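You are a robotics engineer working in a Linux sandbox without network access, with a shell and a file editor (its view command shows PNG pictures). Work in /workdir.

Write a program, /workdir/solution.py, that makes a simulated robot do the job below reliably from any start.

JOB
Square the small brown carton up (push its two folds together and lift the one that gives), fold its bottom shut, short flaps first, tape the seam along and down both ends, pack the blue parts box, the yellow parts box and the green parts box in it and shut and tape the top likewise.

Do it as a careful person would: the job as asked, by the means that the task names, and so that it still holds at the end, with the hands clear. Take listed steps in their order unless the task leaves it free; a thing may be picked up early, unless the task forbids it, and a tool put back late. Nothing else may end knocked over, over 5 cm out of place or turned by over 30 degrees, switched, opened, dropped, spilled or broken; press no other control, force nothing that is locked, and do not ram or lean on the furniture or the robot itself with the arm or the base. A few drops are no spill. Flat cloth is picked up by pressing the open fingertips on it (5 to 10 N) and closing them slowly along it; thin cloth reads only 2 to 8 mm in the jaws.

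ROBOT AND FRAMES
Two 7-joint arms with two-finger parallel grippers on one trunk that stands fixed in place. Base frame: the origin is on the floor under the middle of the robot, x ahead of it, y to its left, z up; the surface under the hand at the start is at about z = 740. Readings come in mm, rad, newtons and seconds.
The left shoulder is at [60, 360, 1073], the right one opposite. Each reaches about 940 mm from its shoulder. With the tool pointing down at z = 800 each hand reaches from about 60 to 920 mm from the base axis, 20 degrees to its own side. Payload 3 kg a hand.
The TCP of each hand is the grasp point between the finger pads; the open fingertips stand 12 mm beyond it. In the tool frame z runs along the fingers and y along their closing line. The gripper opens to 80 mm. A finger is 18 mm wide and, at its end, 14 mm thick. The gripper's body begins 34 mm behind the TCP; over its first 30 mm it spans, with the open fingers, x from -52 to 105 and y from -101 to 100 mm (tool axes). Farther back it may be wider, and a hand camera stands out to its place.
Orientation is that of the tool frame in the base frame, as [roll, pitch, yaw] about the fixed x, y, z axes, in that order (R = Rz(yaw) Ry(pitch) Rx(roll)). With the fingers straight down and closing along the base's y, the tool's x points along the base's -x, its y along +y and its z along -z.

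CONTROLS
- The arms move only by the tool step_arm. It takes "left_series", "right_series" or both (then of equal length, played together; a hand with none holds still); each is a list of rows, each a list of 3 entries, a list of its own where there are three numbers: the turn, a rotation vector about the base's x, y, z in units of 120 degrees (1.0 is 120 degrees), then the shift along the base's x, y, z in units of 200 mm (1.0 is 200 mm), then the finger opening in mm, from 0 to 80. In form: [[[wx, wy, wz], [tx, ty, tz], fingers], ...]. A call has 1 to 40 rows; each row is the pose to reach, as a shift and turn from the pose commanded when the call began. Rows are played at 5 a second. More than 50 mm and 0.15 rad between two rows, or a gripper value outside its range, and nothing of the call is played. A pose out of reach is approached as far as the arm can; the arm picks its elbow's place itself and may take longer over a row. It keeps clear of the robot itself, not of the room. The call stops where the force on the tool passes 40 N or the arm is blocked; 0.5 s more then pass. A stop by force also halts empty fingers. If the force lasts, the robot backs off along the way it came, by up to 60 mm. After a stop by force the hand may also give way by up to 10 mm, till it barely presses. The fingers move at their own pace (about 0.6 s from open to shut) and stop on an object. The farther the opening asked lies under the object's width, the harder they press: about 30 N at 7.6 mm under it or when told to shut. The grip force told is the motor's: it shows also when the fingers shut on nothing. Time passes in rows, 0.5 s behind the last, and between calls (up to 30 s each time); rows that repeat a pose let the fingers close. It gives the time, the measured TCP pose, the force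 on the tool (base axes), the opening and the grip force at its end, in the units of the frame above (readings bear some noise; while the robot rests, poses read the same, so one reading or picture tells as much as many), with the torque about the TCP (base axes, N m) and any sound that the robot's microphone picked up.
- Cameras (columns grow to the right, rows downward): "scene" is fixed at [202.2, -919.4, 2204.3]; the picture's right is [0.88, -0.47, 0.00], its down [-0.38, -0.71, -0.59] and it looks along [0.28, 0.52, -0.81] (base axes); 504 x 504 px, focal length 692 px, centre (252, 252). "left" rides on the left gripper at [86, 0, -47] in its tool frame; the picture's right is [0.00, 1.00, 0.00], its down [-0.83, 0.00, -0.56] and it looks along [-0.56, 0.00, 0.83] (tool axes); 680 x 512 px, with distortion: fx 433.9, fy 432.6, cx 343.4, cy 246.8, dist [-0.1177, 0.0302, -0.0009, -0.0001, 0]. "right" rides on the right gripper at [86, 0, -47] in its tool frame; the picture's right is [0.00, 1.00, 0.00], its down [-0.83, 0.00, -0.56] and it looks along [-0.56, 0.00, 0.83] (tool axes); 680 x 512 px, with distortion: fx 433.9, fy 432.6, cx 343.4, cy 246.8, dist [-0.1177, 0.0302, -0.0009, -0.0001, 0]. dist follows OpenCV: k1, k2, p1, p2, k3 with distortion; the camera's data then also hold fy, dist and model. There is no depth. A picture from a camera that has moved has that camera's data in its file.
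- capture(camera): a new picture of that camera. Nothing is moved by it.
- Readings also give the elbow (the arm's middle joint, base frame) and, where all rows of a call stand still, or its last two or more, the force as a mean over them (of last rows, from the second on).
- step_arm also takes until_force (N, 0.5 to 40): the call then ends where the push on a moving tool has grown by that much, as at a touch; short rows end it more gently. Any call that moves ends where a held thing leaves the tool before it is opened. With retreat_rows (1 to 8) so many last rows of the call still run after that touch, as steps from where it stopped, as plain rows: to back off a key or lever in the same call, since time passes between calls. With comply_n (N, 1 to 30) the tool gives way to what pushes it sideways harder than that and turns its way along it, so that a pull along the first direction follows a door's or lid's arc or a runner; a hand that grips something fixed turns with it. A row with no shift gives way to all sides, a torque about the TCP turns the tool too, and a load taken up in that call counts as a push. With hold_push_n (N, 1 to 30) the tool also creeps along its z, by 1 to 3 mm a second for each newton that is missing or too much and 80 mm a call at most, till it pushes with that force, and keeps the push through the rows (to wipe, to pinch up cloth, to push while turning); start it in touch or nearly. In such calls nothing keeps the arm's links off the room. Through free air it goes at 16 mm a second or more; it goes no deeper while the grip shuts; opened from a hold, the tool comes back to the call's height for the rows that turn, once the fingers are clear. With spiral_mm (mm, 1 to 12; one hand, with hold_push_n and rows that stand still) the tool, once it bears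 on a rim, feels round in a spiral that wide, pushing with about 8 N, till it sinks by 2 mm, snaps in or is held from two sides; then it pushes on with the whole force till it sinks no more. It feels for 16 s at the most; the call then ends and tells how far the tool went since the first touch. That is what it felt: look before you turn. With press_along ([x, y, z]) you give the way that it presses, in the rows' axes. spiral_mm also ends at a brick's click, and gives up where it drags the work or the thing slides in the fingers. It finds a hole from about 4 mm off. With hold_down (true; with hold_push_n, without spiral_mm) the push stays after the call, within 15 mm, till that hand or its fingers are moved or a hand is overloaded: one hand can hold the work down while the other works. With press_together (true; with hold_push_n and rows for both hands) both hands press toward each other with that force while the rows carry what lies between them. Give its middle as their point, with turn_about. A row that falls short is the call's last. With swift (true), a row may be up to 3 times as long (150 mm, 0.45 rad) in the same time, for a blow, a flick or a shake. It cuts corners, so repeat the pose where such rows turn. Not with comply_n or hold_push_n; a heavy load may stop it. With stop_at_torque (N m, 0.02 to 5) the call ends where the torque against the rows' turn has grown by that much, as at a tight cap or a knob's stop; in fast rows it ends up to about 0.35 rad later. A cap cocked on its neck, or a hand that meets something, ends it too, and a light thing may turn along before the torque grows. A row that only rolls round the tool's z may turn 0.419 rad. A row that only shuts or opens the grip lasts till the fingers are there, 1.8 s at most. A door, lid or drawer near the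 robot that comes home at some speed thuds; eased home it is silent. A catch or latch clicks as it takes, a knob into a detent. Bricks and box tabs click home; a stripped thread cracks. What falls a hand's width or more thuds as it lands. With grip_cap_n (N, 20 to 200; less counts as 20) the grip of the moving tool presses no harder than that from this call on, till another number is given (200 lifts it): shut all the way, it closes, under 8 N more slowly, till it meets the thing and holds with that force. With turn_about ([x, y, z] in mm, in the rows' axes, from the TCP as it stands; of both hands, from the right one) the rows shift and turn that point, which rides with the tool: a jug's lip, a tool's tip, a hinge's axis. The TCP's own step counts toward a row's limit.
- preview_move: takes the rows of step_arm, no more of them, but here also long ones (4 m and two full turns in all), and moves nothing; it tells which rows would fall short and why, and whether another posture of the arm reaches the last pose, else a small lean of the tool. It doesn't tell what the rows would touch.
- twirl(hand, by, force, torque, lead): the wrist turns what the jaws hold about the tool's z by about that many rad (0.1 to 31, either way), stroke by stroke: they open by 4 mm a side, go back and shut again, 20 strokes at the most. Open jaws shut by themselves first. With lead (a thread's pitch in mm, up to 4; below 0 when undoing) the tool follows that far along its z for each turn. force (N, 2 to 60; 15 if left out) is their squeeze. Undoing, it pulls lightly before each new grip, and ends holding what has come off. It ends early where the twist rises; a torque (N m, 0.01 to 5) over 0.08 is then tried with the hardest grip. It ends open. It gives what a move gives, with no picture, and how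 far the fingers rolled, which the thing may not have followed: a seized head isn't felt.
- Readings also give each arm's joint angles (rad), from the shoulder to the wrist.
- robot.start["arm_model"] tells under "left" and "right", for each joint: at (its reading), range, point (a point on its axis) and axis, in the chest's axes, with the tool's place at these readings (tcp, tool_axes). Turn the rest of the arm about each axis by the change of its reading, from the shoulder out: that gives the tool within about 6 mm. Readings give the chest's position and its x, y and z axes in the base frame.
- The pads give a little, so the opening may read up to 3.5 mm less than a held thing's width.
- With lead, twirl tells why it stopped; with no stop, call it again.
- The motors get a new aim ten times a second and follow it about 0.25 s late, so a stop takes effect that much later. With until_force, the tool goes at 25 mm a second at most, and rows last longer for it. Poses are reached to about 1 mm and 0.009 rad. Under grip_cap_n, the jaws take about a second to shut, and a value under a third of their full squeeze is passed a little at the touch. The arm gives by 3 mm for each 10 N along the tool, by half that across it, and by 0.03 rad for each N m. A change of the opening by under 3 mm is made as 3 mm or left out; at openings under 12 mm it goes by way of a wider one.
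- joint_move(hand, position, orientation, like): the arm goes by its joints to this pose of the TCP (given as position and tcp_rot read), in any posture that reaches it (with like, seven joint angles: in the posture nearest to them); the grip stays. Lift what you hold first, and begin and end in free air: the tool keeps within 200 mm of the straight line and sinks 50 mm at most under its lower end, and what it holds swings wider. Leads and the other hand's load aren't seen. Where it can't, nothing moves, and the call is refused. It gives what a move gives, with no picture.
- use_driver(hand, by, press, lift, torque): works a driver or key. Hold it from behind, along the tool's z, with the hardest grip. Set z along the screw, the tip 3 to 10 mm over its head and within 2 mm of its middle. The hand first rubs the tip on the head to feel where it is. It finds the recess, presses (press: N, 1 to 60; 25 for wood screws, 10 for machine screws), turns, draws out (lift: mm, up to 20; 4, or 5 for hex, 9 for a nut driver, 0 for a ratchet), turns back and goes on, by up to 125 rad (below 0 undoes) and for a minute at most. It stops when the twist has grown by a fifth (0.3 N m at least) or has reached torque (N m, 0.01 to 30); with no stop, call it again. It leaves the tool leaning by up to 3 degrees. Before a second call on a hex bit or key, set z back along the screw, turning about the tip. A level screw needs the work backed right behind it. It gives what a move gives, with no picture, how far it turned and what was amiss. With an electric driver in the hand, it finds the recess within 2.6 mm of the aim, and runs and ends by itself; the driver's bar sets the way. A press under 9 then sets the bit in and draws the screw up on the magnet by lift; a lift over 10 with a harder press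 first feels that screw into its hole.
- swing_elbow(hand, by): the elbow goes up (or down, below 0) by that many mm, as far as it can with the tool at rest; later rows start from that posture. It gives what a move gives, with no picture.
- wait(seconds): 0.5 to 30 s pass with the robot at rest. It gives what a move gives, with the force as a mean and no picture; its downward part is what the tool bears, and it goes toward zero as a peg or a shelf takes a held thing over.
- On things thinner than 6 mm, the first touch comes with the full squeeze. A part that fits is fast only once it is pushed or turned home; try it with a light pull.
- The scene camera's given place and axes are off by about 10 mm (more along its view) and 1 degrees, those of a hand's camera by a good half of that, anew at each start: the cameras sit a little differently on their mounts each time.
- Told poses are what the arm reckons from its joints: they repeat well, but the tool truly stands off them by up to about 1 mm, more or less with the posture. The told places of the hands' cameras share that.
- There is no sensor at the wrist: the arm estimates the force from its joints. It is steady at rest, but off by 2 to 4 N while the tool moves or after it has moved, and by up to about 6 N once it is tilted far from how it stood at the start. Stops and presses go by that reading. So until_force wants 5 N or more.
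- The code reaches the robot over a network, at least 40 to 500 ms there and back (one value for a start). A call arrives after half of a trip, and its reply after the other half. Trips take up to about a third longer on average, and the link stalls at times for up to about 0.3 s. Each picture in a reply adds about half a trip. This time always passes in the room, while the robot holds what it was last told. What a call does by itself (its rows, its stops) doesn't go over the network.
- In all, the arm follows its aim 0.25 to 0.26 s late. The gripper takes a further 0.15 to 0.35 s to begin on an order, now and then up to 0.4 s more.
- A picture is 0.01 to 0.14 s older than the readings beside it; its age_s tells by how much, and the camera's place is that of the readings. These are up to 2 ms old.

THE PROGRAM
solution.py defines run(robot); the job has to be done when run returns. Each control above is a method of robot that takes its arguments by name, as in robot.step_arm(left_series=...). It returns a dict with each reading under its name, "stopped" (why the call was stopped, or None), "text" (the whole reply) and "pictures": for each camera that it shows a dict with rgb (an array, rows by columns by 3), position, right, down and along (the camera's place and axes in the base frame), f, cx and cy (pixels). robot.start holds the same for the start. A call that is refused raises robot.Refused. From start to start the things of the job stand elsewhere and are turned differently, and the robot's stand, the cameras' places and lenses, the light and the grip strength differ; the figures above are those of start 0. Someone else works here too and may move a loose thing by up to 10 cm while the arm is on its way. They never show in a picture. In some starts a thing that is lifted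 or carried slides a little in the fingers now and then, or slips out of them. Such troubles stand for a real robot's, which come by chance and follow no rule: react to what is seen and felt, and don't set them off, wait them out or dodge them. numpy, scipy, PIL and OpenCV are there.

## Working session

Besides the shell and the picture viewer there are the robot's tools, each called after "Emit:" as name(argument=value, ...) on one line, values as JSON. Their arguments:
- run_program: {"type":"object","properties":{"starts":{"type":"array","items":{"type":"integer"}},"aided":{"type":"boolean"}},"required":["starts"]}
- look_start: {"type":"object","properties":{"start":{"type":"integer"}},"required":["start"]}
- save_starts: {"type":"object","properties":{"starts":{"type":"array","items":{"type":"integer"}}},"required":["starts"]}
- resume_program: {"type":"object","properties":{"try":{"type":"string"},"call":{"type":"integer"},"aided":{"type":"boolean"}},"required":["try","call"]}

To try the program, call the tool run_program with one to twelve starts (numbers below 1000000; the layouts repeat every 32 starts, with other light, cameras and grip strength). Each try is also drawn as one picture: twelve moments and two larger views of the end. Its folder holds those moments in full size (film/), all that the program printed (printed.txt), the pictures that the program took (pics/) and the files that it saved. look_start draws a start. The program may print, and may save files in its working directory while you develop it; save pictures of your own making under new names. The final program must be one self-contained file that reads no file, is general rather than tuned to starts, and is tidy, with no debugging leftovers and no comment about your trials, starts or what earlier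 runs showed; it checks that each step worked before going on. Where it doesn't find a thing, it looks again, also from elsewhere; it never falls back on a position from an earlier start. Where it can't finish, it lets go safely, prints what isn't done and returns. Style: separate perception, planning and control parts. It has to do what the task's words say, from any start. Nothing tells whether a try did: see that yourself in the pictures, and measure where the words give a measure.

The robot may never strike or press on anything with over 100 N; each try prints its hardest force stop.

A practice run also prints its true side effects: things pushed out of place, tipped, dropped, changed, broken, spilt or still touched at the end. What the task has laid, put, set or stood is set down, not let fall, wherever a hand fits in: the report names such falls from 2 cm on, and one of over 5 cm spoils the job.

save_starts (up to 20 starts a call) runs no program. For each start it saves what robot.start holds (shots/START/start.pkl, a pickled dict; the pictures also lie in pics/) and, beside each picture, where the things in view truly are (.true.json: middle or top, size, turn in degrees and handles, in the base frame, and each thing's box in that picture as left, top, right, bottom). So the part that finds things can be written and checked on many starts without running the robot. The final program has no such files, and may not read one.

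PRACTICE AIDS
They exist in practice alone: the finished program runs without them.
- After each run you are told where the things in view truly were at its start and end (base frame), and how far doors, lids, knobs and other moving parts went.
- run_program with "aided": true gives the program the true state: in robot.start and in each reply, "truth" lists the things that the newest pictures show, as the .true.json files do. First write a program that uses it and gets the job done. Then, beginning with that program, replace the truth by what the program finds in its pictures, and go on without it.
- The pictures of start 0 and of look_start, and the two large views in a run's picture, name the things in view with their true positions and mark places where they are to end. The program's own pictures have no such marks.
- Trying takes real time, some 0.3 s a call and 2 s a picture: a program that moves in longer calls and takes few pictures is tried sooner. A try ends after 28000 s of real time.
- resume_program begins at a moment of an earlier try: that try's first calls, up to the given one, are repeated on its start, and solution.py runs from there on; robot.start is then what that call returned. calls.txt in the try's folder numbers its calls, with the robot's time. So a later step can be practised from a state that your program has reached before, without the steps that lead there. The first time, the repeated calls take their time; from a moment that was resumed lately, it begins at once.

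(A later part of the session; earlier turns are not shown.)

```bash
cd /workdir; cat dev/harness2.py; cat dev/x5.py
```

```text
import builtins, sys, traceback
_log = None
def print(*a, **k):
    global _log
    if _log is None: _log = open('log.txt', 'w')
    builtins.print(*a, file=_log, flush=True)
    if a and str(a[0]).startswith(('Trouble', 'Not done', 'Done', '!')): builtins.print(f'[{ST["n"]}]', str(' '.join(map(str, a)))[:230])
ST = dict(n=0, last={}, hist={}, sounds='')
class Counted:
    def __init__(s, robot): s.robot = robot
    def __getattr__(s, k):
        v = getattr(s.robot, k)
        if k in ('start', 'Refused') or not callable(v): return v
        def f(**kw):
            r = v(**kw); ST['n'] += 1
            if k == 'capture': r['pictures'][kw['camera']]['truth'] = r.get('truth')
            return r
        return f
def caller():
    f = sys._getframe(2); names = []
    while f:
        if f.f_code.co_qualname.startswith('Job.') and f.f_code.co_name not in ('run', '<lambda>', '<genexpr>'): names.append((f.f_code.co_name, f.f_lineno))
        f = f.f_back
    return names or [('?', 0)]
def wrapm(cls, name):
    def deco(g):
        old = getattr(cls, name); setattr(cls, name, lambda s, *a, **k: g(old, s, *a, **k))
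    return deco
@wrapm(Arms, '_play')
def _(old, a, rows, options):
    c = caller()
    try: return old(a, rows, options)
    finally:
        job = ST['job']; R = job.carton.R if job.carton else np.eye(3); heard = a.reading.get('heard') or ''
        big = [h for h in HANDS if h in rows and (np.abs(a.lag(h)).max() > 1.6 or np.abs(a.force(h)).max() > 5.5)]
        if big or heard or a.reading['stopped'] or c[0][0] in ('grip', 'roll'):
            print(f"  [{ST['n']}] {c[0][0]}:{c[0][1]}", *[f"| {h[0]} lag{a.lag(h) @ R} F{a.force(h) @ R} g{a.gap(h):.1f}" for h in rows], heard, str(a.reading['stopped'] or '')[:60],
                  f"j4={a.joints('right')[3]:.2f}" if c[0][0] == 'roll' else '')
        for x in a.reading.get('truth') or []:
            for h in rows:
                if x['name'].endswith(('parts box', 'tape gun')) and 15 < a.gap(h) < 56 and a.opening[h] == 0:
                    m = a.measured(h); p = (np.array(x['centre'], float) - m.p) @ m.R
                    if np.linalg.norm(p) < (45 if 'box' in x['name'] else 140): print(f"    [{ST['n']}] inhand {c[0][0]} {x['name'][:5]} c{p}", f"h{(np.array(x['handles'][0]) - m.p) @ m.R}" if x.get('handles') else '', f"tilt {x.get('tilt')} g{a.gap(h):.1f} z{m.p[2]:.0f}")
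        if 'left the tool' in str(a.reading['stopped']): print('! slip at', [a.measured(h).p.round() for h in rows], c[:2], heard)
        if 'thud' in str(heard): print('! thud in', c[:2])
@wrapm(Eyes, 'look')
def _(old, e, *hands, **k):
    views = old(e, *hands, **k); c = caller(); tag = next((n for n, _ in c if n not in ('see_carton', 'check_carton', 'see_box', 'approach', 'look_inside', 'see_gun')), '?').replace('_', '') + ('C' if c[0][0] == 'check_carton' else '')
    for i, (h, v) in enumerate(zip(hands, views)):
        n = ST['n'] - len(hands) + i + 1; v.name = f'v{n:03d}_{tag}_{h[0]}'
        pickle.dump(dict(pic=v.source[0], way=v.source[2], truth=v.source[0]['truth'], cam=h, tag=tag, reading={k: x for k, x in e.arms.reading.items() if k.startswith(('left', 'right'))}), open(v.name + '.pkl', 'wb'))
    for name, x in truths(views).items():
        if name.endswith(('parts box', 'tape gun')):
            p = np.array(x['centre'], float); held = [h for h in HANDS if np.linalg.norm(e.arms.measured(h).p - p) < (40 if 'box' in name else 120) and 15 < e.arms.gap(h) < 56]
            if held:
                m = e.arms.measured(held[0]); print(f"    HELD {tag} {name[:5]} c{(p - m.p) @ m.R}", f"h{(np.array(x['handles'][0]) - m.p) @ m.R}" if x.get('handles') else '', f"tilt {x.get('tilt')} g{e.arms.gap(held[0]):.1f}"); ST['last'].pop(name, None)
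            else:
                if name in ST['last'] and np.linalg.norm(p - ST['last'][name]) > 15 and not (tag == 'dragbox' and c[0][0] == 'see_box' and c[1][0] != 'approach') and p[2] < 765.5 + 20 * ('gun' in name) and name.split()[0] in (*ST['job'].boxes, 'red') and tag not in ('pack', 'releasegun'):
                    print(f"! moved {name[:6]} {ST['last'][name]} -> {p} tilt {x.get('tilt')} in {tag}")
                ST['last'][name] = p
    return views
def truths(views): return things_of([dict(truth=v.source[0].get('truth')) for v in views])
def info(): r = INFO[:]; INFO.clear(); return r if len(r) < 5 else r[:2] + [f'{len(r)} more']
def wrapf(g):
    old = globals()[g.__name__[1:]]
    def f(*a, **k):
        t = time.time(); r = old(*a, **k); g(r, time.time() - t, *a, **k); return r
    globals()[g.__name__[1:]] = f
@wrapf
def _fit_carton(r, t, views, guess, loose=None):
    c = r[1]; T = truths(views); rim = guess.p[2]; err = ''
    if c is not None and T:
        f = true_front(T) if rim == TABLE else true_standing(T, c)
        op = next((T[k]['now'] for k in ('C left wall', 'C right wall') if k in T), np.nan); fl = np.array([T.get(f"C {w} {'top' if rim == RIM_UPRIGHT else 'bottom'} flap", {}).get('now', np.nan) for w in ('front', 'left', 'back', 'right')])
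        if rim == RIM_UPRIGHT: fl = fl[[0, 3, 2, 1]]; op = 180 - op
        if f is not None:
            e = np.r_[f.local(c.p)[:2], c.yaw - f.yaw, c.opening - op]; err = f"err{e} {(c.flaps - fl).round()}" + (' BAD' if np.abs(e[:3]).max() > 4 else '')
    print(f"    [{ST['n']}] CARTON {caller()[0][0]}", 'None' if c is None else f'{c.p} {c.yaw:.1f} op{c.opening:.1f} {c.flaps.round()}', err, *info(), f'{t:.1f}s', flaps_text(T) if c is None else '')
@wrapf
def _fit_box(b, t, views, colour, guess=None):
    x = truths(views).get(colour + ' parts box'); e = b and x and np.r_[b.p[:2] - x['centre'][:2], wrap(b.yaw - x['yaw'], 180)]
    print(f"    [{ST['n']}] BOX {colour}", b and f'{b.p} {b.yaw:.0f} {b.size[2]:.0f}', 'err', e, 'BAD' * bool(e is not None and np.abs(e).max() > 4), *info(), f'{t:.1f}s', x and b is None and (x['centre'], x['tilt']) or '')
@wrapf
def _fit_gun(g, t, views, guess=None):
    x = true_gun(truths(views)); print(f"    [{ST['n']}] GUN", fr(g), 'err', g and x and np.r_[x.local(g.p)[:2], g.yaw - x.yaw], *info(), f'{t:.1f}s')
@wrapf
def _carton_stays(r, t, views, carton):
    T = truths(views); f = true_front(T) if carton.p[2] == TABLE else true_standing(T, carton)
    print(f"    [{ST['n']}] STAYS {caller()[1][0]}", r, *info(), 'off', f and f.local(carton.p)[:2])
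@wrapf
def _tape_shows(r, t, *a): print(f"    [{ST['n']}] TAPE {r:.2f}", *info())
@wrapf
def _calibrate(r, t, views, cams): print('CALIB', r, [(c.mount, c.cast.round(2).tolist()) for c in cams], f'{t:.1f}s')
@wrapf
def _map_clutter(r, t, *a): cv2.imwrite('clutter.png', (255 - 150 * r[::-1, ::-1]).astype(np.uint8))
@wrapm(BoxPlanner, 'plan')
def _(old, p, boxes, allowed):
    t = time.time(); r = old(p, boxes, allowed)
    if r: print('  PLAN', [(str(m[0]), m[1], m[2], m[3].p[:2].round().tolist(), round(m[3].yaw)) for m in r], f'{time.time() - t:.1f}s')
    return r
def enc(v):
    if isinstance(v, (Pose, Frame, Camera, GunHold)): return ('obj', type(v).__name__, dict(v.__dict__))
    if isinstance(v, dict): return {k: enc(x) for k, x in v.items()}
    return set(v) if isinstance(v, set) else v
def dec(v):
    if isinstance(v, tuple) and v and isinstance(v[0], str) and v[0] == 'obj':
        o = object.__new__(globals()[v[1]]); o.__dict__.update(v[2])
        if v[1] == 'Box': o.size = next(s for s in BOX_LIES if (s == o.size).all())
        return o
    return {k: dec(x) for k, x in v.items()} if isinstance(v, dict) else v
@wrapm(Job, 'next_step')
def _(old, job):
    step = old(job); name = step.__name__ if step else 'end'
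    ST['hist'][ST['n']] = enc(dict(aim=job.arms.aim, opening=dict(job.arms.opening), job={k: v for k, v in job.__dict__.items() if k not in ('arms', 'eyes', 'put_down')}, eyes={k: v for k, v in job.eyes.__dict__.items() if k not in ('robot', 'arms')}))
    pickle.dump(ST['hist'], open('state.pkl', 'wb'))
    print(f"== {name} @{ST['n']} t={job.arms.reading['t']:.0f}")
    ST['count'] = ST.get('count', 0) + (name in STOP)
    if name in STOP and ST['count'] >= int(os.environ.get('X', STOPN)): raise SystemExit
    return step
def run(robot):
    job = ST['job'] = Job(Counted(robot))
    if RESUME:
        import glob
        ST['n'] = RESUME[1]; hist = pickle.load(open(glob.glob(f'/workdir/runs/{RESUME[0]}*/state.pkl')[0], 'rb')); ST['hist'] = {n: v for n, v in hist.items() if n <= RESUME[1]}
        st = dec(hist[RESUME[1]]); job.arms.aim, job.arms.opening = st['aim'], st['opening']; job.__dict__.update(st['job']); job.eyes.__dict__.update(st['eyes'])
    try: globals().get('experiment', Job.run)(job)
    except SystemExit: print('! stopped')
    except Exception: print('! ' + traceback.format_exc()[-220:]); print(traceback.format_exc())
@wrapf
def _gun_sag(r, t, view, hand, widths):
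    g = truths([view]).get('red tape gun'); tr = ''
    if g:
        c, h = [(np.array(p, float) - hand.p) @ hand.R for p in (g['centre'], g['handles'][0])]
        tr = f'true {np.degrees(np.arctan2(c[2] - h[2], h[0] - c[0])):.1f} {h[2] + (c[2] - h[2]) * h[0] / (h[0] - c[0]):.1f} x{(c[0] + h[0]) / 2 - 7.6:.1f}'
    print(f"    [{ST['n']}] SAG {r and np.array(r)} x{ST['job'].gun_hold.shift[0]:.1f}", tr)
def experiment(job):
    arms = job.arms; job.park(*HANDS); hand = 'left'; S = vec(60, 360, 1073)
    def box():
        x = next(x for x in arms.reading['truth'] if x['name'].startswith('green')); return Box((*x['centre'][:2], TABLE), x['yaw'], BOX), x['tilt']
    def pose(p, lean, above):
        h = heading(p - S); return Frame(vec(*p[:2], TABLE + 40 + above), h).pose((0, 0, 0), 0, lean, -180, by=TIP_FAR_SIDE)
    b = job.boxes['green']; out = unit((b.p - S) * (1, 1, 0))
    job.hover(hand, pose(b.p - 80 * out, 45, 100)); arms.opening[hand] = 0; job.eyes.look(hand)
    for lean in (42, 48, 54):
        for d in (885, 890, 895, 900, 905):
            p = S * (1, 1, 0) + d * out
            try: arms.move(left=pose(p, lean, 14), step=10, rest=2, touching=True); msg = ''
            except Trouble as t: msg = str(t)[18:90]
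            m = arms.measured(hand); print('! R', lean, d, (m.p - pose(p, lean, 14).p), f'j4 {arms.joints(hand)[3]:.2f} j6 {arms.joints(hand)[5]:.2f}', msg)
            if msg: break
    for inset, depth in ((8, 1.5), (12, 3), (12, 1.5), (16, 3), (20, 3), (26, 3), (8, 3)):
        b, _ = box(); u = -unit((b.p - S) * (1, 1, 0)); lu = u @ b.R
        p = b.p + u * (26 / abs(lu[1]) - inset)
        try:
            arms.move(left=pose(p, 46, 12), step=10)
            arms.move(left=pose(p, 46, -depth), step=4, rest=1, touching=True); l0 = arms.lag(hand); b0, t0 = box()
            arms.move(left=pose(p + 12 * u, 46, -depth), step=6, rest=1, touching=True); l1 = arms.lag(hand); b1, t1 = box(); F = arms.force(hand)
            arms.move(left=pose(p + 12 * u, 46, 12), step=6); b2, t2 = box()
            print('! D', inset, depth, f'd{np.linalg.norm((p - S)[:2]):.0f}', l0, l1, F, 'moved', [round(float((x.p - b.p) @ u)) for x in (b0, b1, b2)], t0, t1, t2, b2.yaw - b.yaw)
        except Trouble as t: print('! D', inset, depth, t)
```

```bash
cd /workdir; cat src/3_see.py | sed -n 1,300p
```

```text
# ======================================================================================
# Perception
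# ======================================================================================

INFO = []
# Things are modelled as sets of blocks. A block is four rows: a corner and its three edges.
UNIT_CORNERS = np.array(list(itertools.product((0.0, 1.0), repeat=3)))
UNIT_EDGES = np.array([(a, b) for a, b in itertools.combinations(UNIT_CORNERS, 2) if np.abs(a - b).sum() == 1])


def block(x, y, z):
    """A block along the axes; x, y and z are each a half size or a pair of bounds."""
    low, high = np.array([v if np.ndim(v) else (-v, v) for v in (x, y, z)], float).T
    return np.vstack([low, np.diag(high - low)])


def placed(blocks, p, R):
    blocks = np.asarray(blocks) @ R.T
    blocks[:, 0] += p
    return blocks


def spots_in(blocks, unit_spots):
    """The points of each block that lie at these shares of its edges."""
    return blocks[:, :1] + unit_spots @ blocks[:, 1:]


def hidden(points, eye, blocks):
    """Which points are behind or in a block, as seen from the eye."""
    inverse = np.linalg.inv(blocks[:, 1:])
    skin = 0.25 / np.linalg.norm(blocks[:, None, 1:], axis=-1)
    start, way = (eye - blocks[:, :1]) @ inverse, (points - eye) @ inverse + 1e-12
    bounds = np.stack([(skin - start) / way, (1 - skin - start) / way])
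    enter, leave = bounds.min(0).max(-1), bounds.max(0).min(-1)
    return ((enter < leave) & (enter < 1) & (leave > 0)).any(0)


def tube_blocks(opening, near, far):
    """The walls, near flaps, far flaps and hollow of a tube that lies along x, centred on the origin.

    The order is lower, left, upper, right; a flap's angle is 0 in line with its wall and 90 shut.
    """
    rise, run = SHORT_WALL * vec(0, -cos(opening), sin(opening)), 2 * LEFT_FOLD * Y
    sides = np.array([run, rise, -run, -rise])
    corners = np.cumsum(sides, 0) - sides - (run + rise) / 2
    along = unit(sides)
    out = along[:, [0, 2, 1]] * (0, 1, -1)
    half = (WALL_HEIGHT / 2 + vec(LONG_HINGE, 0, LONG_HINGE, 0))[:, None] * X
    panels = [np.stack([corners - half, sides, 2 * half, CARD * out], 1)]
    for end, angles in ((-1, near), (1, far)):
        c, s = cos(np.array(angles, float))[:, None], sin(np.array(angles, float))[:, None]
        reach, face = end * c * X - s * out, c * out + end * s * X
        hinge = corners + end * half + CARD / 2 * (out - face)
        panels.append(np.stack([hinge + FLAP_NOTCH * along, sides - 2 * FLAP_NOTCH * along, FLAP_REACH * reach, CARD * face], 1))
    return np.concatenate(panels + [[(corners[0] - half[1], run, 2 * half[1], rise)]])


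def lying_blocks(x, y, yaw, opening=2.0, *near):
    frame = Frame((x, y, TABLE), yaw)
    middle = frame.points((0, -SHORT_WALL / 2 * cos(opening), CARD + SHORT_WALL / 2 * sin(opening)))
    return placed(tube_blocks(opening, near or (0, 0, 0, 0), (0, 0, 0, 0)), middle, frame.R)


STOOD_UP = turn(90 * Y)


def standing_blocks(rim, x, y, yaw, opening, *upper):
    lower = [0 if rim > RIM_UPRIGHT else 90] * 4
    return placed(tube_blocks(opening, upper, lower), vec(x, y, rim - WALL_HEIGHT / 2), turn(yaw * Z) @ STOOD_UP)


def box_blocks(size, x, y, yaw):
    return placed([block(size[0] / 2, size[1] / 2, (0, size[2]))], vec(x, y, TABLE), turn(yaw * Z))


def held_box_blocks(pose, size):
    return placed([block(size[0] / 2 + 15, size[1] / 2 + 3, (-12, size[2] + 5))], pose.p, pose.R)


def hand_blocks(pose, gap, own):
    """The parts of a hand that may hide something from a camera."""
    parts = [block(x, sorted(side * (gap / 2 + np.array(y))), z) for side in (1, -1)
             for x, y, z in ((11, (-1, 17), (-15, 13)), (13, (-1, 34), (-45, -4)))]
    if not own:
        parts += [block((-55, 32), 105, (-125, -32)), block((30, 112), 25, (-80, -20)), block(55, 55, (-270, -125))]
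    return placed(parts, pose.p, pose.R)


class Camera:
    """What has been learnt about a hand's camera: how it truly sits on its mount, and its colour cast."""

    def __init__(self):
        self.mount, self.cast = np.zeros(6), vec(0.08, 0.2)


class View:
    """A picture freed of its lens distortion, with the camera's pose."""

    SIZE = (768, 576)

    def __init__(self, picture, camera, in_the_way):
        self.source = picture, camera, in_the_way
        self.camera, self.f, self.centre = camera, picture['f'], (vec(*self.SIZE) - 1) / 2
        u, _, v = np.linalg.svd(np.column_stack([picture[axis] for axis in ('right', 'down', 'along')]))
        self.told_R, self.told_p = u @ v, np.array(picture['position'], float)
        matrix = lambda fx, fy, cx, cy: np.array([(fx, 0, cx), (0, fy, cy), (0, 0, 1)], float)
        maps = cv2.initUndistortRectifyMap(matrix(self.f, picture.get('fy', self.f), picture['cx'], picture['cy']),
                                           np.array(picture.get('dist', np.zeros(5)), float), None,
                                           matrix(self.f, self.f, *self.centre), self.SIZE, cv2.CV_32FC1)
        self.rgb = cv2.remap(picture['rgb'], *maps, cv2.INTER_LINEAR, borderMode=cv2.BORDER_REPLICATE)
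        self.settle()
        within = cv2.remap(np.ones(picture['rgb'].shape[:2], np.uint8), *maps, cv2.INTER_NEAREST)
        self.clear = cv2.erode(within & ~self.silhouette(in_the_way), np.ones((7, 7), np.uint8), borderValue=0)
        logs = np.log(cv2.GaussianBlur(self.rgb.astype(np.float32), None, 0.7) + 6)
        self.brightest, self.known = np.exp(logs.max(2)) - 6, {}
        self.shades = np.dstack([logs[..., 1], logs[..., 0] - logs[..., 1], logs[..., 1] - logs[..., 2]])

    def settle(self):
        """Take on the camera's true seat."""
        self.R, self.p = self.told_R @ turn(self.camera.mount[:3]), self.told_p + self.told_R @ self.camera.mount[3:]

    def depth(self, points):
        return (points - self.p) @ self.R[:, 2]

    def project(self, points):
        seen = (points - self.p) @ self.R
        return self.centre + self.f * seen[..., :2] / np.maximum(seen[..., 2:], 1)

    def rays(self, pixels):
        """The directions of these pixels in the camera's own axes."""
        return unit(np.column_stack([(pixels - self.centre) / self.f, np.ones(len(pixels))]))

    def onto(self, pixels, height):
        """Where these pixels meet the level at this height."""
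        rays = self.rays(pixels) @ self.R.T
        return self.p + rays * (height - self.p[2]) / np.minimum(rays[:, 2:], -1e-3)

    def read(self, image, pixels):
        """The image's values at a table of pixels; 0 outside it."""
        return cv2.remap(image, np.clip(pixels, -9, 9999).astype(np.float32), None, cv2.INTER_LINEAR)

    def shows(self, points):
        return (self.read(self.clear, self.project(points)[:, None])[:, 0] > 0) & (self.depth(points) > 25)

    def silhouette(self, blocks, shrink=1):
        mask = np.zeros((self.SIZE[1] // shrink, self.SIZE[0] // shrink), np.uint8)
        points = spots_in(blocks, UNIT_CORNERS)
        if self.depth(points).min() < 10:
            points = spots_in(blocks, np.linspace(UNIT_EDGES[:, 0], UNIT_EDGES[:, 1], 25).reshape(-1, 3))
        pixels = (16 * ((self.project(points) + 0.5) / shrink - 0.5)).astype(np.int32)
        for own, ahead in zip(pixels, self.depth(points) >= 10):
            if ahead.any():
                cv2.fillConvexPoly(mask, cv2.convexHull(own[ahead]), 1, shift=4)
        return mask

    def tint(self):
        """The colour of each pixel, whatever its brightness, with the table's colour as zero."""
        return self.shades[..., 1:] - self.camera.cast.astype(np.float32)

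    def likeness(self, stuff):
        """For each pixel, 1 where it has the colour of this stuff, falling to 0 where it has not."""
        if stuff not in self.known:
            (a, b), least, most, spread = TINTS[stuff]
            share, aside = cv2.split(cv2.transform(self.tint(), np.array([(a, b), (b, -a)]) / (a * a + b * b)))
            margin = np.minimum(np.minimum(share - least, most - share), spread * np.maximum(share, 1) - np.abs(aside))
            self.known[stuff] = np.clip(0.5 + 5 * margin, 0, 1)
        return self.known[stuff]

    def evidence(self, stuff, hiders, shrink):
        """A small picture that is positive where the stuff is seen, and negative where neither it nor what may hide it is."""
        own, covers = self.likeness(stuff), np.max([self.likeness(other) for other in hiders], 0)
        votes = own - (1 - own) * (1 - covers) * (0.3 if stuff in COLOURS else 1)
        votes *= self.clear * np.clip((self.brightest - 12) / 15, 0, 1)
        return cv2.resize(votes, None, fx=1 / shrink, fy=1 / shrink, interpolation=cv2.INTER_AREA)


# Each stuff's usual tint, the least and the most of it that counts, and how far the hue may stray.
TINTS = {'card': ((0.155, 0.16), 0.55, 2.6, 0.4), 'blue': ((-0.58, -0.72), 0.5, 2, 0.3), 'yellow': ((0.17, 1.3), 0.5, 2, 0.13),
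         'green': ((-0.79, 0.33), 0.5, 2, 0.35), 'red': ((0.98, -0.04), 0.55, 2, 0.25), 'tape': ((0.36, 0.6), 0.65, 2, 0.2)}


def calibrate(views, cameras):
    """Learn each camera's seat from how the views agree with each other, and its cast from the table. True if they can be learnt."""
    sift, matcher = cv2.SIFT_create(900, contrastThreshold=0.02), cv2.BFMatcher()
    features = [sift.detectAndCompute(cv2.cvtColor(view.rgb, cv2.COLOR_RGB2GRAY), view.clear) for view in views]
    pairs, rays = [], []
    ray = lambda index, feature: views[index].rays(np.array([features[index][0][feature].pt]))[0]
    for i, j in itertools.combinations(range(len(views)), 2):
        if min(len(features[i][0]), len(features[j][0])) > 2 and np.linalg.norm(views[i].p - views[j].p) > 30:
            for best, second in matcher.knnMatch(features[i][1], features[j][1], k=2):
                if best.distance < 0.7 * second.distance:
                    pairs.append((i, j))
                    rays.append((ray(i, best.queryIdx), ray(j, best.trainIdx)))
    if len(pairs) < 60:
        return False
    pairs, rays = np.array(pairs), np.array(rays)
    usual = np.tile([0.5] * 3 + [5.0] * 3, len(cameras))

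    def misses(mounts):
        for camera, mount in zip(cameras, mounts.reshape(-1, 6)):
            camera.mount = mount
        for view in views:
            view.settle()
        ways = np.einsum('nkij,nkj->nki', np.array([view.R for view in views])[pairs], rays)
        base = np.diff(np.array([view.p for view in views])[pairs], axis=1)
        normals = np.cross(base, ways)
        return views[0].f * np.sum(normals[:, 0] * ways[:, 1], 1) / np.linalg.norm(normals, axis=(1, 2))

    mounts = np.zeros(len(usual))
    near = np.abs(misses(mounts)) < 20
    for scale in (3, 1, 0.4):
        mounts = least_squares(lambda m: np.append(misses(m)[near], 0.3 * m / usual), mounts, loss='cauchy',
                               f_scale=scale, x_scale=usual).x
    misses(mounts)
    for camera in cameras:
        camera.cast = table_tint([view for view in views if view.camera is camera])
    return True


def table_tint(views):
    """The colour of the table in one camera's views: a common one there, with that of card common as well."""
    spots = np.array([(x, y, TABLE) for x in range(560, 860, 8) for y in range(-700, 500, 8)], float)
    tints = np.vstack([view.read(view.shades, view.project(spots)[:, None])[view.shows(spots), 0, 1:] for view in views])
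    near = lambda tint, reach: np.linalg.norm(tints - tint, axis=1) < reach
    tint = max(tints[::25], key=lambda own: near(own, 0.035).sum() * np.sqrt(near(own + TINTS['card'][0], 0.07).sum() + 50))
    return np.median(tints[near(tint, 0.04)], 0)


class Fitter:
    """Fits a model, a function from a few numbers to blocks, to what some views show.

    Colours are compared in cells that are about `grain` wide at the model's `place`.
    `stuffs` are its own and those that may hide it. Only its first `solid` blocks have edges.
    """

    SHARES = (np.arange(8) + 0.5) / 8
    EDGE_SPOTS = (UNIT_EDGES[:, :1] + SHARES[:, None] * (UNIT_EDGES[:, 1:] - UNIT_EDGES[:, :1])).reshape(-1, 3)
    EDGE_WAYS = np.repeat(UNIT_EDGES[:, 1] - UNIT_EDGES[:, 0], len(SHARES), 0) / len(SHARES)

    def __init__(self, model, views, stuffs, place, grain, solid=None):
        self.whole, self.views, self.grain = model, views, grain
        self.model = lambda *values: model(*values)[:solid]
        wanted = [grain * view.f / np.linalg.norm(place - view.p) for view in views]
        self.shrinks = [min((2, 3, 4, 6, 8), key=lambda shrink: abs(shrink - own)) for own in wanted]
        self.votes = [view.evidence(stuffs[0], stuffs[1:], shrink) for view, shrink in zip(views, self.shrinks)]
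        self.dice = np.random.default_rng(1)

    def cover(self, values):
        """How much more of the stuff than of anything else the model's silhouettes cover."""
        blocks = self.whole(*values)
        return sum(cv2.sumElems(votes * view.silhouette(blocks, shrink))[0]
                   for view, votes, shrink in zip(self.views, self.votes, self.shrinks))

    def search(self, guess, spread, rounds=10, count=60):
        """The values near a guess that cover best, by drawing ever closer round the best so far."""
        middle, spread, kept = np.array(guess, float), np.array(spread, float), [(self.cover(guess), np.array(guess, float))]
        for _ in range(rounds):
            drawn = middle + spread * self.dice.normal(size=(count, len(middle)))
            kept = sorted(kept + [(self.cover(values), values) for values in drawn], key=lambda entry: -entry[0])[:count // 6]
            best = np.array([values for _, values in kept])
            middle, spread = (best[0] + best.mean(0)) / 2, 0.75 * best.std(0) + 0.25 * spread
        return kept[0][1]

    def edges(self, view, blocks, reach):
        """The spots on the model's edges that a view shows, their normals, and how sharply the picture changes along these."""
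        points, ways = spots_in(blocks, self.EDGE_SPOTS).reshape(-1, 3), (self.EDGE_WAYS @ blocks[:, 1:]).reshape(-1, 3)
        index = np.flatnonzero((np.linalg.norm(ways, axis=1) > 1.5) & view.shows(points))
        index = index[~hidden(points[index], view.p, blocks)]
        if not len(index):
            return index, np.zeros((0, 2)), np.zeros((0, 2)), np.zeros((0, 2 * reach + 1))
        pixels = view.project(points[index])
        run = view.project(points[index] + 0.01 * ways[index]) - pixels
        length = np.linalg.norm(run, axis=1, keepdims=True) + 1e-9
        normals, run = run[:, ::-1] * (1, -1) / length, run / length * np.minimum(100 * length, 40)
        grid = (pixels[:, None, None] + np.arange(-reach - 1, reach + 2)[:, None, None] * normals[:, None, None]
                + np.linspace(-0.45, 0.45, 9)[:, None] * run[:, None, None]).reshape(len(index), -1, 2)
        shape = len(index), 2 * reach + 3, 9, -1
        profiles = view.read(view.shades, grid).reshape(shape).mean(2)
        clear = view.read(view.clear, grid).reshape(shape).min((2, 3))
        sharpness = np.linalg.norm((profiles[:, 2:] - profiles[:, :-2]) * (0.5, 1.2, 1.0), axis=2) * clear[:, 2:] * clear[:, :-2]
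        return index, pixels, normals, sharpness

    @staticmethod
    def trust(sharpness):
        return sharpness ** 2 / (sharpness ** 2 + 0.03 ** 2)

    def support(self, values, reach=1):
        """For each spot on the model's visible edges, how clearly the picture has an edge there."""
        blocks = self.model(*values)
        return np.concatenate([self.trust(self.edges(view, blocks, reach)[3].max(1)) for view in self.views] + [[0.0]])

    def merit(self, values, reach=1):
        return np.sum(self.support(values, reach) - 0.4)

    def scan(self, values, which, choices):
        """The values with one of them set to the choice that the edges bear out best."""
        tries = [values] + [np.where(np.arange(len(values)) == which, choice, values) for choice in choices]
        return max(tries, key=lambda own: self.merit(own, 3))
```

```bash
cd /workdir; cat src/3_see.py | sed -n 301,580p; ls runs/068_start103 runs/068_start103/pics | head -40; cat runs/068_start103/log.txt | tail -50
```

```text
    def polish(self, values, spread, tries):
        """Refine from several starts close by, since the two edges of a thin panel are easily taken for each other."""
        starts = [values + 0.4 * np.array(spread) * self.dice.normal(size=len(values)) * (k > 0) for k in range(tries)]
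        return max((self.refine(start, spread, (6, 3, 3)) for start in starts), key=self.merit)

    def refine(self, values, spread, reaches):
        """Draw the model's edges onto the edges in the pictures."""
        start, spread = np.array(values, float), np.array(spread, float)
        values = start
        for reach in reaches:
            blocks, matches = self.model(*values), []
            for view in self.views:
                index, pixels, normals, sharpness = self.edges(view, blocks, reach)
                before, peak, after = sharpness[:, :-2], sharpness[:, 1:-1], sharpness[:, 2:]
                steps = np.arange(1 - reach, reach)
                liking = ((peak > before) & (peak >= after)) * self.trust(peak) * np.exp(-(steps / reach) ** 2)
                best = np.arange(len(index)), liking.argmax(1)
                offset = steps[best[1]] + (after - before)[best] / np.maximum(2 * (2 * peak - before - after)[best], 1e-6)
                depth = view.depth(spots_in(blocks, self.EDGE_SPOTS).reshape(-1, 3)[index])
                weight = self.trust(peak[best]) * (liking[best] > 0) / np.hypot(0.25 * reach, 0.4 * view.f / depth)
                matches.append((view, index, normals, np.sum(pixels * normals, 1) + np.clip(offset, -reach, reach), weight))

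            def misses(own):
                points = spots_in(self.model(*own), self.EDGE_SPOTS).reshape(-1, 3)
                return np.concatenate([weight * (np.sum(view.project(points[index]) * normals, 1) - goal)
                                       for view, index, normals, goal, weight in matches] + [(own - start) / spread])

            values = least_squares(misses, values, loss='cauchy', x_scale=spread, max_nfev=8).x
        return values

    def agreement(self, values):
        """How well the stuff ends at the model's outline, from 0 to 1, and how long a piece of outline shows."""
        blocks, sums = self.whole(*values), np.zeros((2, 2))
        for view, votes, shrink in zip(self.views, self.votes, self.shrinks):
            inside = view.silhouette(blocks, shrink)
            grown = lambda mask, by: cv2.dilate(mask, np.ones((2 * by + 1, 2 * by + 1), np.uint8))
            bands = (grown(1 - inside, 2) - grown(1 - inside, 1), 1), (grown(inside, 2) - grown(inside, 1), -1)
            sums += [(np.sum(band * (sign * votes > 0.1)), np.sum(band * (np.abs(votes) > 0.1))) for band, sign in bands]
        return (sums[:, 0] / (sums[:, 1] + 1)).min(), sums[:, 1].min() * self.grain


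def gun_blocks(x, y, yaw):
    """The red parts of the tape gun as it lies: its handle and the hub of its roll."""
    return placed(GUN_PARTS, vec(x, y, GUN_HEIGHT), turn(yaw * Z))


GUN_PARTS = np.concatenate([[block((-114, 13), 9.5, 13.5)]]
                           + [placed([block(34.5, 9.3, (22, 24))], GUN_HUB, turn(30 * k * Z)) for k in range(6)])


def carton_values(carton):
    return vec(*carton.p[:2], carton.yaw, carton.opening, *carton.flaps)


def carton_model(height):
    return lying_blocks if height == TABLE else lambda *values: standing_blocks(height, *values)


def carton_fitter(views, carton):
    return Fitter(carton_model(carton.p[2]), views, ('card', 'tape', 'red', *COLOURS), carton.p, 3.5, solid=-1)


def looseness(carton):
    """How far off the opening and the flaps' angles may be: a flap that has been bent rests anywhere, unless it is held shut."""
    if carton.opening < 10:
        return np.full(5, 0.01)
    return np.append(3, np.select([carton.flaps < 15, carton.flaps == 90], [2, 0.01], 10))


def fit_carton(views, guess, loose=None):
    """How well the carton fits near a guess, and the carton as it fits best, or None."""
    fitter, start = carton_fitter(views, guess), carton_values(guess)
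    loose, found = looseness(guess) if loose is None else np.maximum(loose, 0.01), [(0, None)]
    spread = vec(6, 6, 2, *np.minimum(loose, 4))
    for place, yaw, count in ((8, 3, 48), (35, 8, 90), (70, 14, 150), (70, 25, 240)):
        values = fitter.refine(fitter.search(start, [place, place, yaw, *loose], 14, count), spread, (10, 6))
        for flap in 4 + np.flatnonzero(loose[1:] > 5):
            choices = np.arange(-12, 95, 3.0)
            values = fitter.scan(values, flap, choices[np.abs(choices - start[flap]) < 2.5 * loose[flap - 3]])
        values = fitter.polish(values, spread, 5)
        share, length = fitter.agreement(values)
        score = share + fitter.support(values, 2).mean()
        INFO.append((place, round(float(share), 2), int(length), round(float(score - share), 2)))
        if length > 250 and share > 0.75 and score > 1.4:
            found.append((score, Carton((*values[:2], guess.p[2]), values[2], values[3], values[4:])))
            if score > (1.5 if guess.opening < 10 else 1.68):
                break
    return max(found, key=lambda entry: entry[0])


def find_carton(views, last, bottom_taped):
    """The carton in any state that it may have got into since it was last seen, or None."""
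    flat = last.with_flaps(dict.fromkeys(range(4), 0)) if last and last.p[2] == TABLE else Carton((700, -200, TABLE), 0, 2)
    flat.opening = 2
    if last is None:
        guesses = [(flat, None)]
    elif bottom_taped:
        guesses = [(Carton((*last.p[:2], RIM_BOTTOM_UP), last.yaw, 88, [90] * 4), None), (Carton((*last.p[:2], RIM_UPRIGHT), last.yaw, 88), None),
                   (Carton((*last.p[:2], RIM_UPRIGHT), last.yaw, 88, [45] * 4), [3] + [25] * 4)]
    else:
        guesses = [(flat, None), (Carton(flat.p, flat.yaw, 60, (0, 20, 0, 0)), (25, 2, 20, 2, 2))]
        if last.p[2] > TABLE:
            guesses = [(Carton(last.p, last.yaw, 86, [45] * 4), [4] + [25] * 4)] + guesses
    found = [(0, None)]
    for guess, loose in [(last, None)] * (last is not None) + guesses:
        found.append(fit_carton(best_views(views, guess.points((0, -80 * (guess.p[2] == TABLE), 0)), 4), guess, loose))
        if found[-1][0] > 1.72:
            break
    return max(found, key=lambda entry: entry[0])[1]


def carton_stays(views, carton):
    """Whether these views, which may be too close to fit it by, have the carton where it was."""
    share, length = carton_fitter(views, carton).agreement(carton_values(carton))
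    INFO.append((round(float(share), 2), int(length)))
    return share > 0.5 or length < 60


def tape_shows(views, carton, spots):
    """Whether the colour at all these spots of the seam is that of tape, between card on both sides."""
    across = np.array([-46, -12, 12, 46])[:, None, None] * X
    points, seen, taped = carton.points(spots + across), False, False
    for view in views:
        shown = view.shows(points.reshape(-1, 3)).reshape(4, -1).all(0)
        orange = view.read(cv2.GaussianBlur(2 * view.shades[..., 1] + view.shades[..., 2], None, 1.5), view.project(points))
        contrast = orange[1:3].min(0) - orange[::3].max(0)
        seen, taped = seen | shown, taped | shown & (contrast > 0.12)
        INFO.append((int(shown.sum()), int(100 * contrast[shown].min(initial=9)), int(100 * contrast[shown].max(initial=-9))))
    return seen.mean() > 0.6 and taped[seen].all()


def patches(views, stuff, height, least):
    """Where on the table the views show patches of a stuff, taken to lie at this height and to cover `least` mm²."""
    spots = []
    for view in views:
        mask = cv2.morphologyEx((view.likeness(stuff) > 0.5) * view.clear, cv2.MORPH_CLOSE, np.ones((15, 15), np.uint8))
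        _, _, stats, middles = cv2.connectedComponentsWithStats(mask)
        places = view.onto(middles[1:], height)
        areas = stats[1:, cv2.CC_STAT_AREA] * (view.depth(places) / view.f) ** 2
        spots += [(area, place) for area, place in zip(areas, places) if area > least and 470 < place[0] < 1010 and abs(place[1]) < 900]
    kept = []
    for _, place in sorted(spots, key=lambda spot: -spot[0]):
        if all(np.linalg.norm(place - other) > 35 for other in kept):
            kept.append(place)
    return kept[:8]


def lies_in(views, colour, carton):
    """Whether views from above show the parts box of this colour on the carton's floor."""
    return any((np.abs(carton.local(place)[:2]) < (HALF_WIDTH, HALF_LENGTH)).all() for place in patches(views, colour, TABLE + 45, 1000))


def best_views(views, place, count):
    """The views that have a place nearest to their middle."""
    near = [view for view in views if view.shows(place + 30 * np.array([X, -X, Y, -Y])).any()]
    return sorted(near, key=lambda view: np.linalg.norm(view.project(place) - view.centre + (0, 50)))[:count]


BOX_LIES = (BOX, BOX[[0, 2, 1]], BOX[[1, 2, 0]])


def fit_box(views, colour, guess=None):
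    """The parts box of this colour, on its base, side or end, or None. It is sought first where it is guessed."""
    starts = [(guess.p, guess.yaw, guess.size)] if guess else []
    starts += [(place, None, size) for size in BOX_LIES for place in patches(views, colour, TABLE + 0.75 * size[2], 700)]
    stuffs, found = [colour, *(set(COLOURS) - {colour}), 'card'], [(0, None)]
    for place, yaw, size in starts:
        top = vec(*place[:2], TABLE + size[2])
        fitter = Fitter(lambda *values: box_blocks(size, *values), best_views(views, top, 4), stuffs, top, 1.5)
        if not fitter.views:
            continue
        rough = [fitter.search((*place[:2], yaw), (5, 5, 4), 6, 30)] if yaw is not None else [
            fitter.search((*place[:2], turned), (14, 14, 20), 7, 30) for turned in (0, 60, 120)]
        values = fitter.polish(max(rough, key=fitter.cover), (4, 4, 3), 2)
        share, length = fitter.agreement(values)
        score = share + fitter.support(values, 2).mean()
        INFO.append((round(float(share), 2), int(length), round(float(score - share), 2)))
        if length > 90 and share > 0.62 and score > 1.58:
            found.append((score, Box((*values[:2], TABLE), values[2], size)))
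            if score > 1.72:
                break
    return max(found, key=lambda entry: entry[0])[1]


def fit_gun(views, guess=None):
    """The frame of the tape gun that lies on its side, at the place to grip it; or None."""
    starts = [(*guess.p[:2], guess.yaw)] if guess else []
    starts += [(*(place - off * vec(cos(yaw), sin(yaw), 0))[:2], yaw) for place in patches(views, 'red', TABLE + 48, 1500)
               for yaw in (0, 60, -60, 180) for off in (-50, 75)]
    found = [(0, None)]
    for start in starts:
        place = vec(*start[:2], GUN_HEIGHT)
        near = best_views(views, place, 4)
        if near:
            values = Fitter(gun_blocks, near, ('red', 'card'), place, 3.5).search(start, (20, 20, 12), 9, 48)
            fitter = Fitter(gun_blocks, near, ('red', 'card'), place, 1.5)
            values = fitter.search(values, (2, 2, 1), 8, 36)
            share, length = fitter.agreement(values)
            INFO.append((round(float(share), 2), int(length)))
            if length > 180 and share > 0.8:
                found.append((share, Frame((*values[:2], GUN_HEIGHT), wrap(values[2]))))
                if share > 0.88 and (length > 350 or start is starts[0] and guess):
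                    break
    return max(found, key=lambda entry: entry[0])[1]


HANDLE_ROWS, HANDLE_BRIM = np.arange(70, 371, 20), -9.0


def handle_widths(view):
    """How many pixels wide the held gun's handle is in some rows of that hand's view."""
    red, middle = cv2.GaussianBlur(view.tint()[..., 0], None, 1.5)[HANDLE_ROWS] > 0.38, view.SIZE[0] // 2
    return sum(np.cumprod(half, 1).sum(1) for half in (red[:, middle:], red[:, middle - 1::-1]))


def gun_sag(view, hand, widths):
    """By what angle and how far the gun has sagged since its handle showed these widths, or None.

    The handle looks wider where it has come nearer to the camera.
    """
    now = handle_widths(view)
    whole = (now > 60) & (now < 600)
    if whole.sum() < 5:
        return None
    eye = (view.p - hand.p) @ hand.R
    rays = view.rays(np.column_stack([np.full(len(now), view.centre[0]), HANDLE_ROWS])[whole]) @ view.R.T @ hand.R
    brim = eye + rays * (HANDLE_BRIM - eye[2]) / rays[:, 2:] * (widths[whole] / now[whole])[:, None]
    slope, height = np.polyfit(brim[:, 0], brim[:, 2], 1)
    return -np.degrees(np.arctan(slope)), height - HANDLE_BRIM


def map_clutter(views, known):
    """Which cells of the map are not bare table, leaving out the things whose blocks are known and their shadows."""
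    cells = np.dstack([*(MAP_ORIGIN[:, None, None] + MAP_CELL * np.indices(MAP_SHAPE)), np.full(MAP_SHAPE, TABLE)])
    seen, bare, behind = np.zeros((3, *MAP_SHAPE), np.float32)
    for view in views:
        tint, light = cv2.GaussianBlur(view.tint(), None, 1.5), view.shades[..., 0]
        plain = (np.abs(tint) < (0.06, 0.085)).all(2) & (np.abs(light - cv2.GaussianBlur(light, None, 4)) < 0.06)
        covered = cv2.dilate(view.silhouette(known), np.ones((11, 11), np.uint8))
        read = lambda mask: view.read(mask.astype(np.float32), view.project(cells)) > 0.5
        shown = read(view.clear) & (view.depth(cells) > 50) & (view.depth(cells) < 650)
        seen += shown & ~read(covered)
        bare += shown & ~read(covered) & read(plain)
        behind += shown & read(covered)
    taken = (np.where(seen > 0, bare < 0.34 * seen, behind == 0) & (cells[..., 0] > BRINK + 10)).astype(np.uint8)
    for change in (cv2.MORPH_CLOSE, cv2.MORPH_OPEN):
        taken = cv2.morphologyEx(taken, change, np.ones((3, 3), np.uint8))
    labels = cv2.connectedComponents(taken)[1]
    apart = map_distances([hull(corners) for corners in spots_in(known, UNIT_CORNERS)]) > 30
    return (taken > 0) & np.isin(labels, labels[apart])


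class Eyes:
    """Takes pictures with the hands' cameras."""

    def __init__(self, robot, arms):
        self.robot, self.arms = robot, arms
        self.cameras, self.calibrated = {hand: Camera() for hand in HANDS}, False

    def look(self, *hands, load=()):
        """A view from each of these hands. `load` are the blocks of what is carried."""
        views = []
        for hand in hands:
            blocks = [hand_blocks(self.arms.measured(other), self.arms.gap(other), other == hand) for other in HANDS]
            picture = self.robot.capture(camera=hand)['pictures'][hand]
            views.append(View(picture, self.cameras[hand], np.concatenate([*blocks, *load])))
        return views

    def checked(self, views):
        """The same views once the cameras are calibrated, which the first ones of the table serve for."""
        if not self.calibrated:
            self.calibrated = calibrate(views, list(self.cameras.values()))
            views = [View(*view.source) for view in views]
        return views
runs/068_start103:
calls.txt
film
film.png
log.txt
pics
printed.txt
solution.py
v217_?_l.pkl

runs/068_start103/pics:
254_right.json
254_right.png
258_left.json
258_left.png
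! R 42 885 [-0.2 -0.2 -1.2] j4 0.91 j6 0.19 
! R 42 890 [-0.4  0.3 -0.5] j4 0.86 j6 0.21 
! R 42 895 [-0.5  0.3 -0.5] j4 0.78 j6 0.25 
! R 42 900 [-0.1  0.3 -0.8] j4 0.67 j6 0.31 
! R 42 905 [-0.8  0.5 -0.5] j4 0.51 j6 0.37 
! R 48 885 [ 0.1 -0.8 -1. ] j4 0.97 j6 0.02 
! R 48 890 [-0.1 -0.5 -0.4] j4 0.92 j6 0.04 
! R 48 895 [-0.5 -0.3 -0.9] j4 0.86 j6 0.07 
! R 48 900 [-0.2 -0.5 -0.4] j4 0.78 j6 0.11 
! R 48 905 [-0.2 -0.4 -0.7] j4 0.67 j6 0.16 
! R 54 885 [ 0.3 -0.7 -0.6] j4 0.98 j6 -0.13 
! R 54 890 [ 0.1 -0.7 -0.3] j4 0.93 j6 -0.10 
! R 54 895 [ 0.1 -0.8 -0.9] j4 0.87 j6 -0.07 
! R 54 900 [-0.1 -0.5 -0.9] j4 0.79 j6 -0.03 
! R 54 905 [ 0.5 -0.4 -0.7] j4 0.69 j6 0.02 
! D 8 1.5 d875 [ 0.6 -0.   1.2] [ 0.5 -0.4  1.1] [-1.2 -3.5  3.4] moved [0, 1, 1] 0 3 0 0.0
  [238] ?:0 | l lag[-0.2 -1.2  2.6] F[-2.3  3.3  3.9] g0.0   
  [239] ?:0 | l lag[-0.6 -1.4  2.5] F[-2.5  2.1  4.5] g0.0   
! D 12 3 d878 [ 1.2 -0.4  2.6] [ 1.3 -0.8  2.5] [-2.5 -2.1  4.5] moved [0, 0, 0] 0 0 0 0.0
! D 12 1.5 d878 [-0.4 -0.4  1.3] [-0.4 -0.   1.2] [-4.  -2.7  4.8] moved [0, 0, 0] 0 0 0 0.0
  [246] ?:0 | l lag[-0.6 -0.8  2.5] F[-1.4  2.7  3.2] g0.0   
  [247] ?:0 | l lag[-0.2 -0.2  2.7] F[-2.1  1.1  4.4] g0.0   
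! D 16 3 d882 [ 0.7 -0.7  2.5] [ 0.2 -0.3  2.7] [-1.4 -1.9  4.4] moved [0, 0, 0] 0 0 0 0.0
  [250] ?:0 | l lag[ 0.4 -0.6  2.5] F[-3.7  3.2  5.6] g0.0   
  [251] ?:0 | l lag[-0.3 -0.4  2.4] F[-2.   2.2  5. ] g0.0   
! D 20 3 d886 [0.7 0.3 2.5] [ 0.3 -0.3  2.4] [-2.5 -1.6  5. ] moved [0, 0, 0] 0 0 0 0.0
  [254] ?:0 | l lag[ 0.7 -0.1  2.6] F[-3.2  3.5  4.5] g0.0   
  [255] ?:0 | l lag[0.2 0.2 2.4] F[-3.   3.6  4.1] g0.0   
! D 26 3 d892 [0.2 0.7 2.6] [-0.1  0.2  2.4] [-4.1 -2.3  4.1] moved [0, 0, 0] 0 0 0 0.0
  [258] ?:0 | l lag[-0.2 -1.2  2.5] F[-1.7  2.3  4.6] g0.0   
  [259] ?:0 | l lag[-0.6 -2.1  2.5] F[-3.   1.9  3.9] g0.0   
! D 8 3 d874 [ 1.1 -0.4  2.5] [ 1.9 -0.9  2.5] [-2.4 -2.6  3.9] moved [0, 0, 1] 0 1 0 0.0
```

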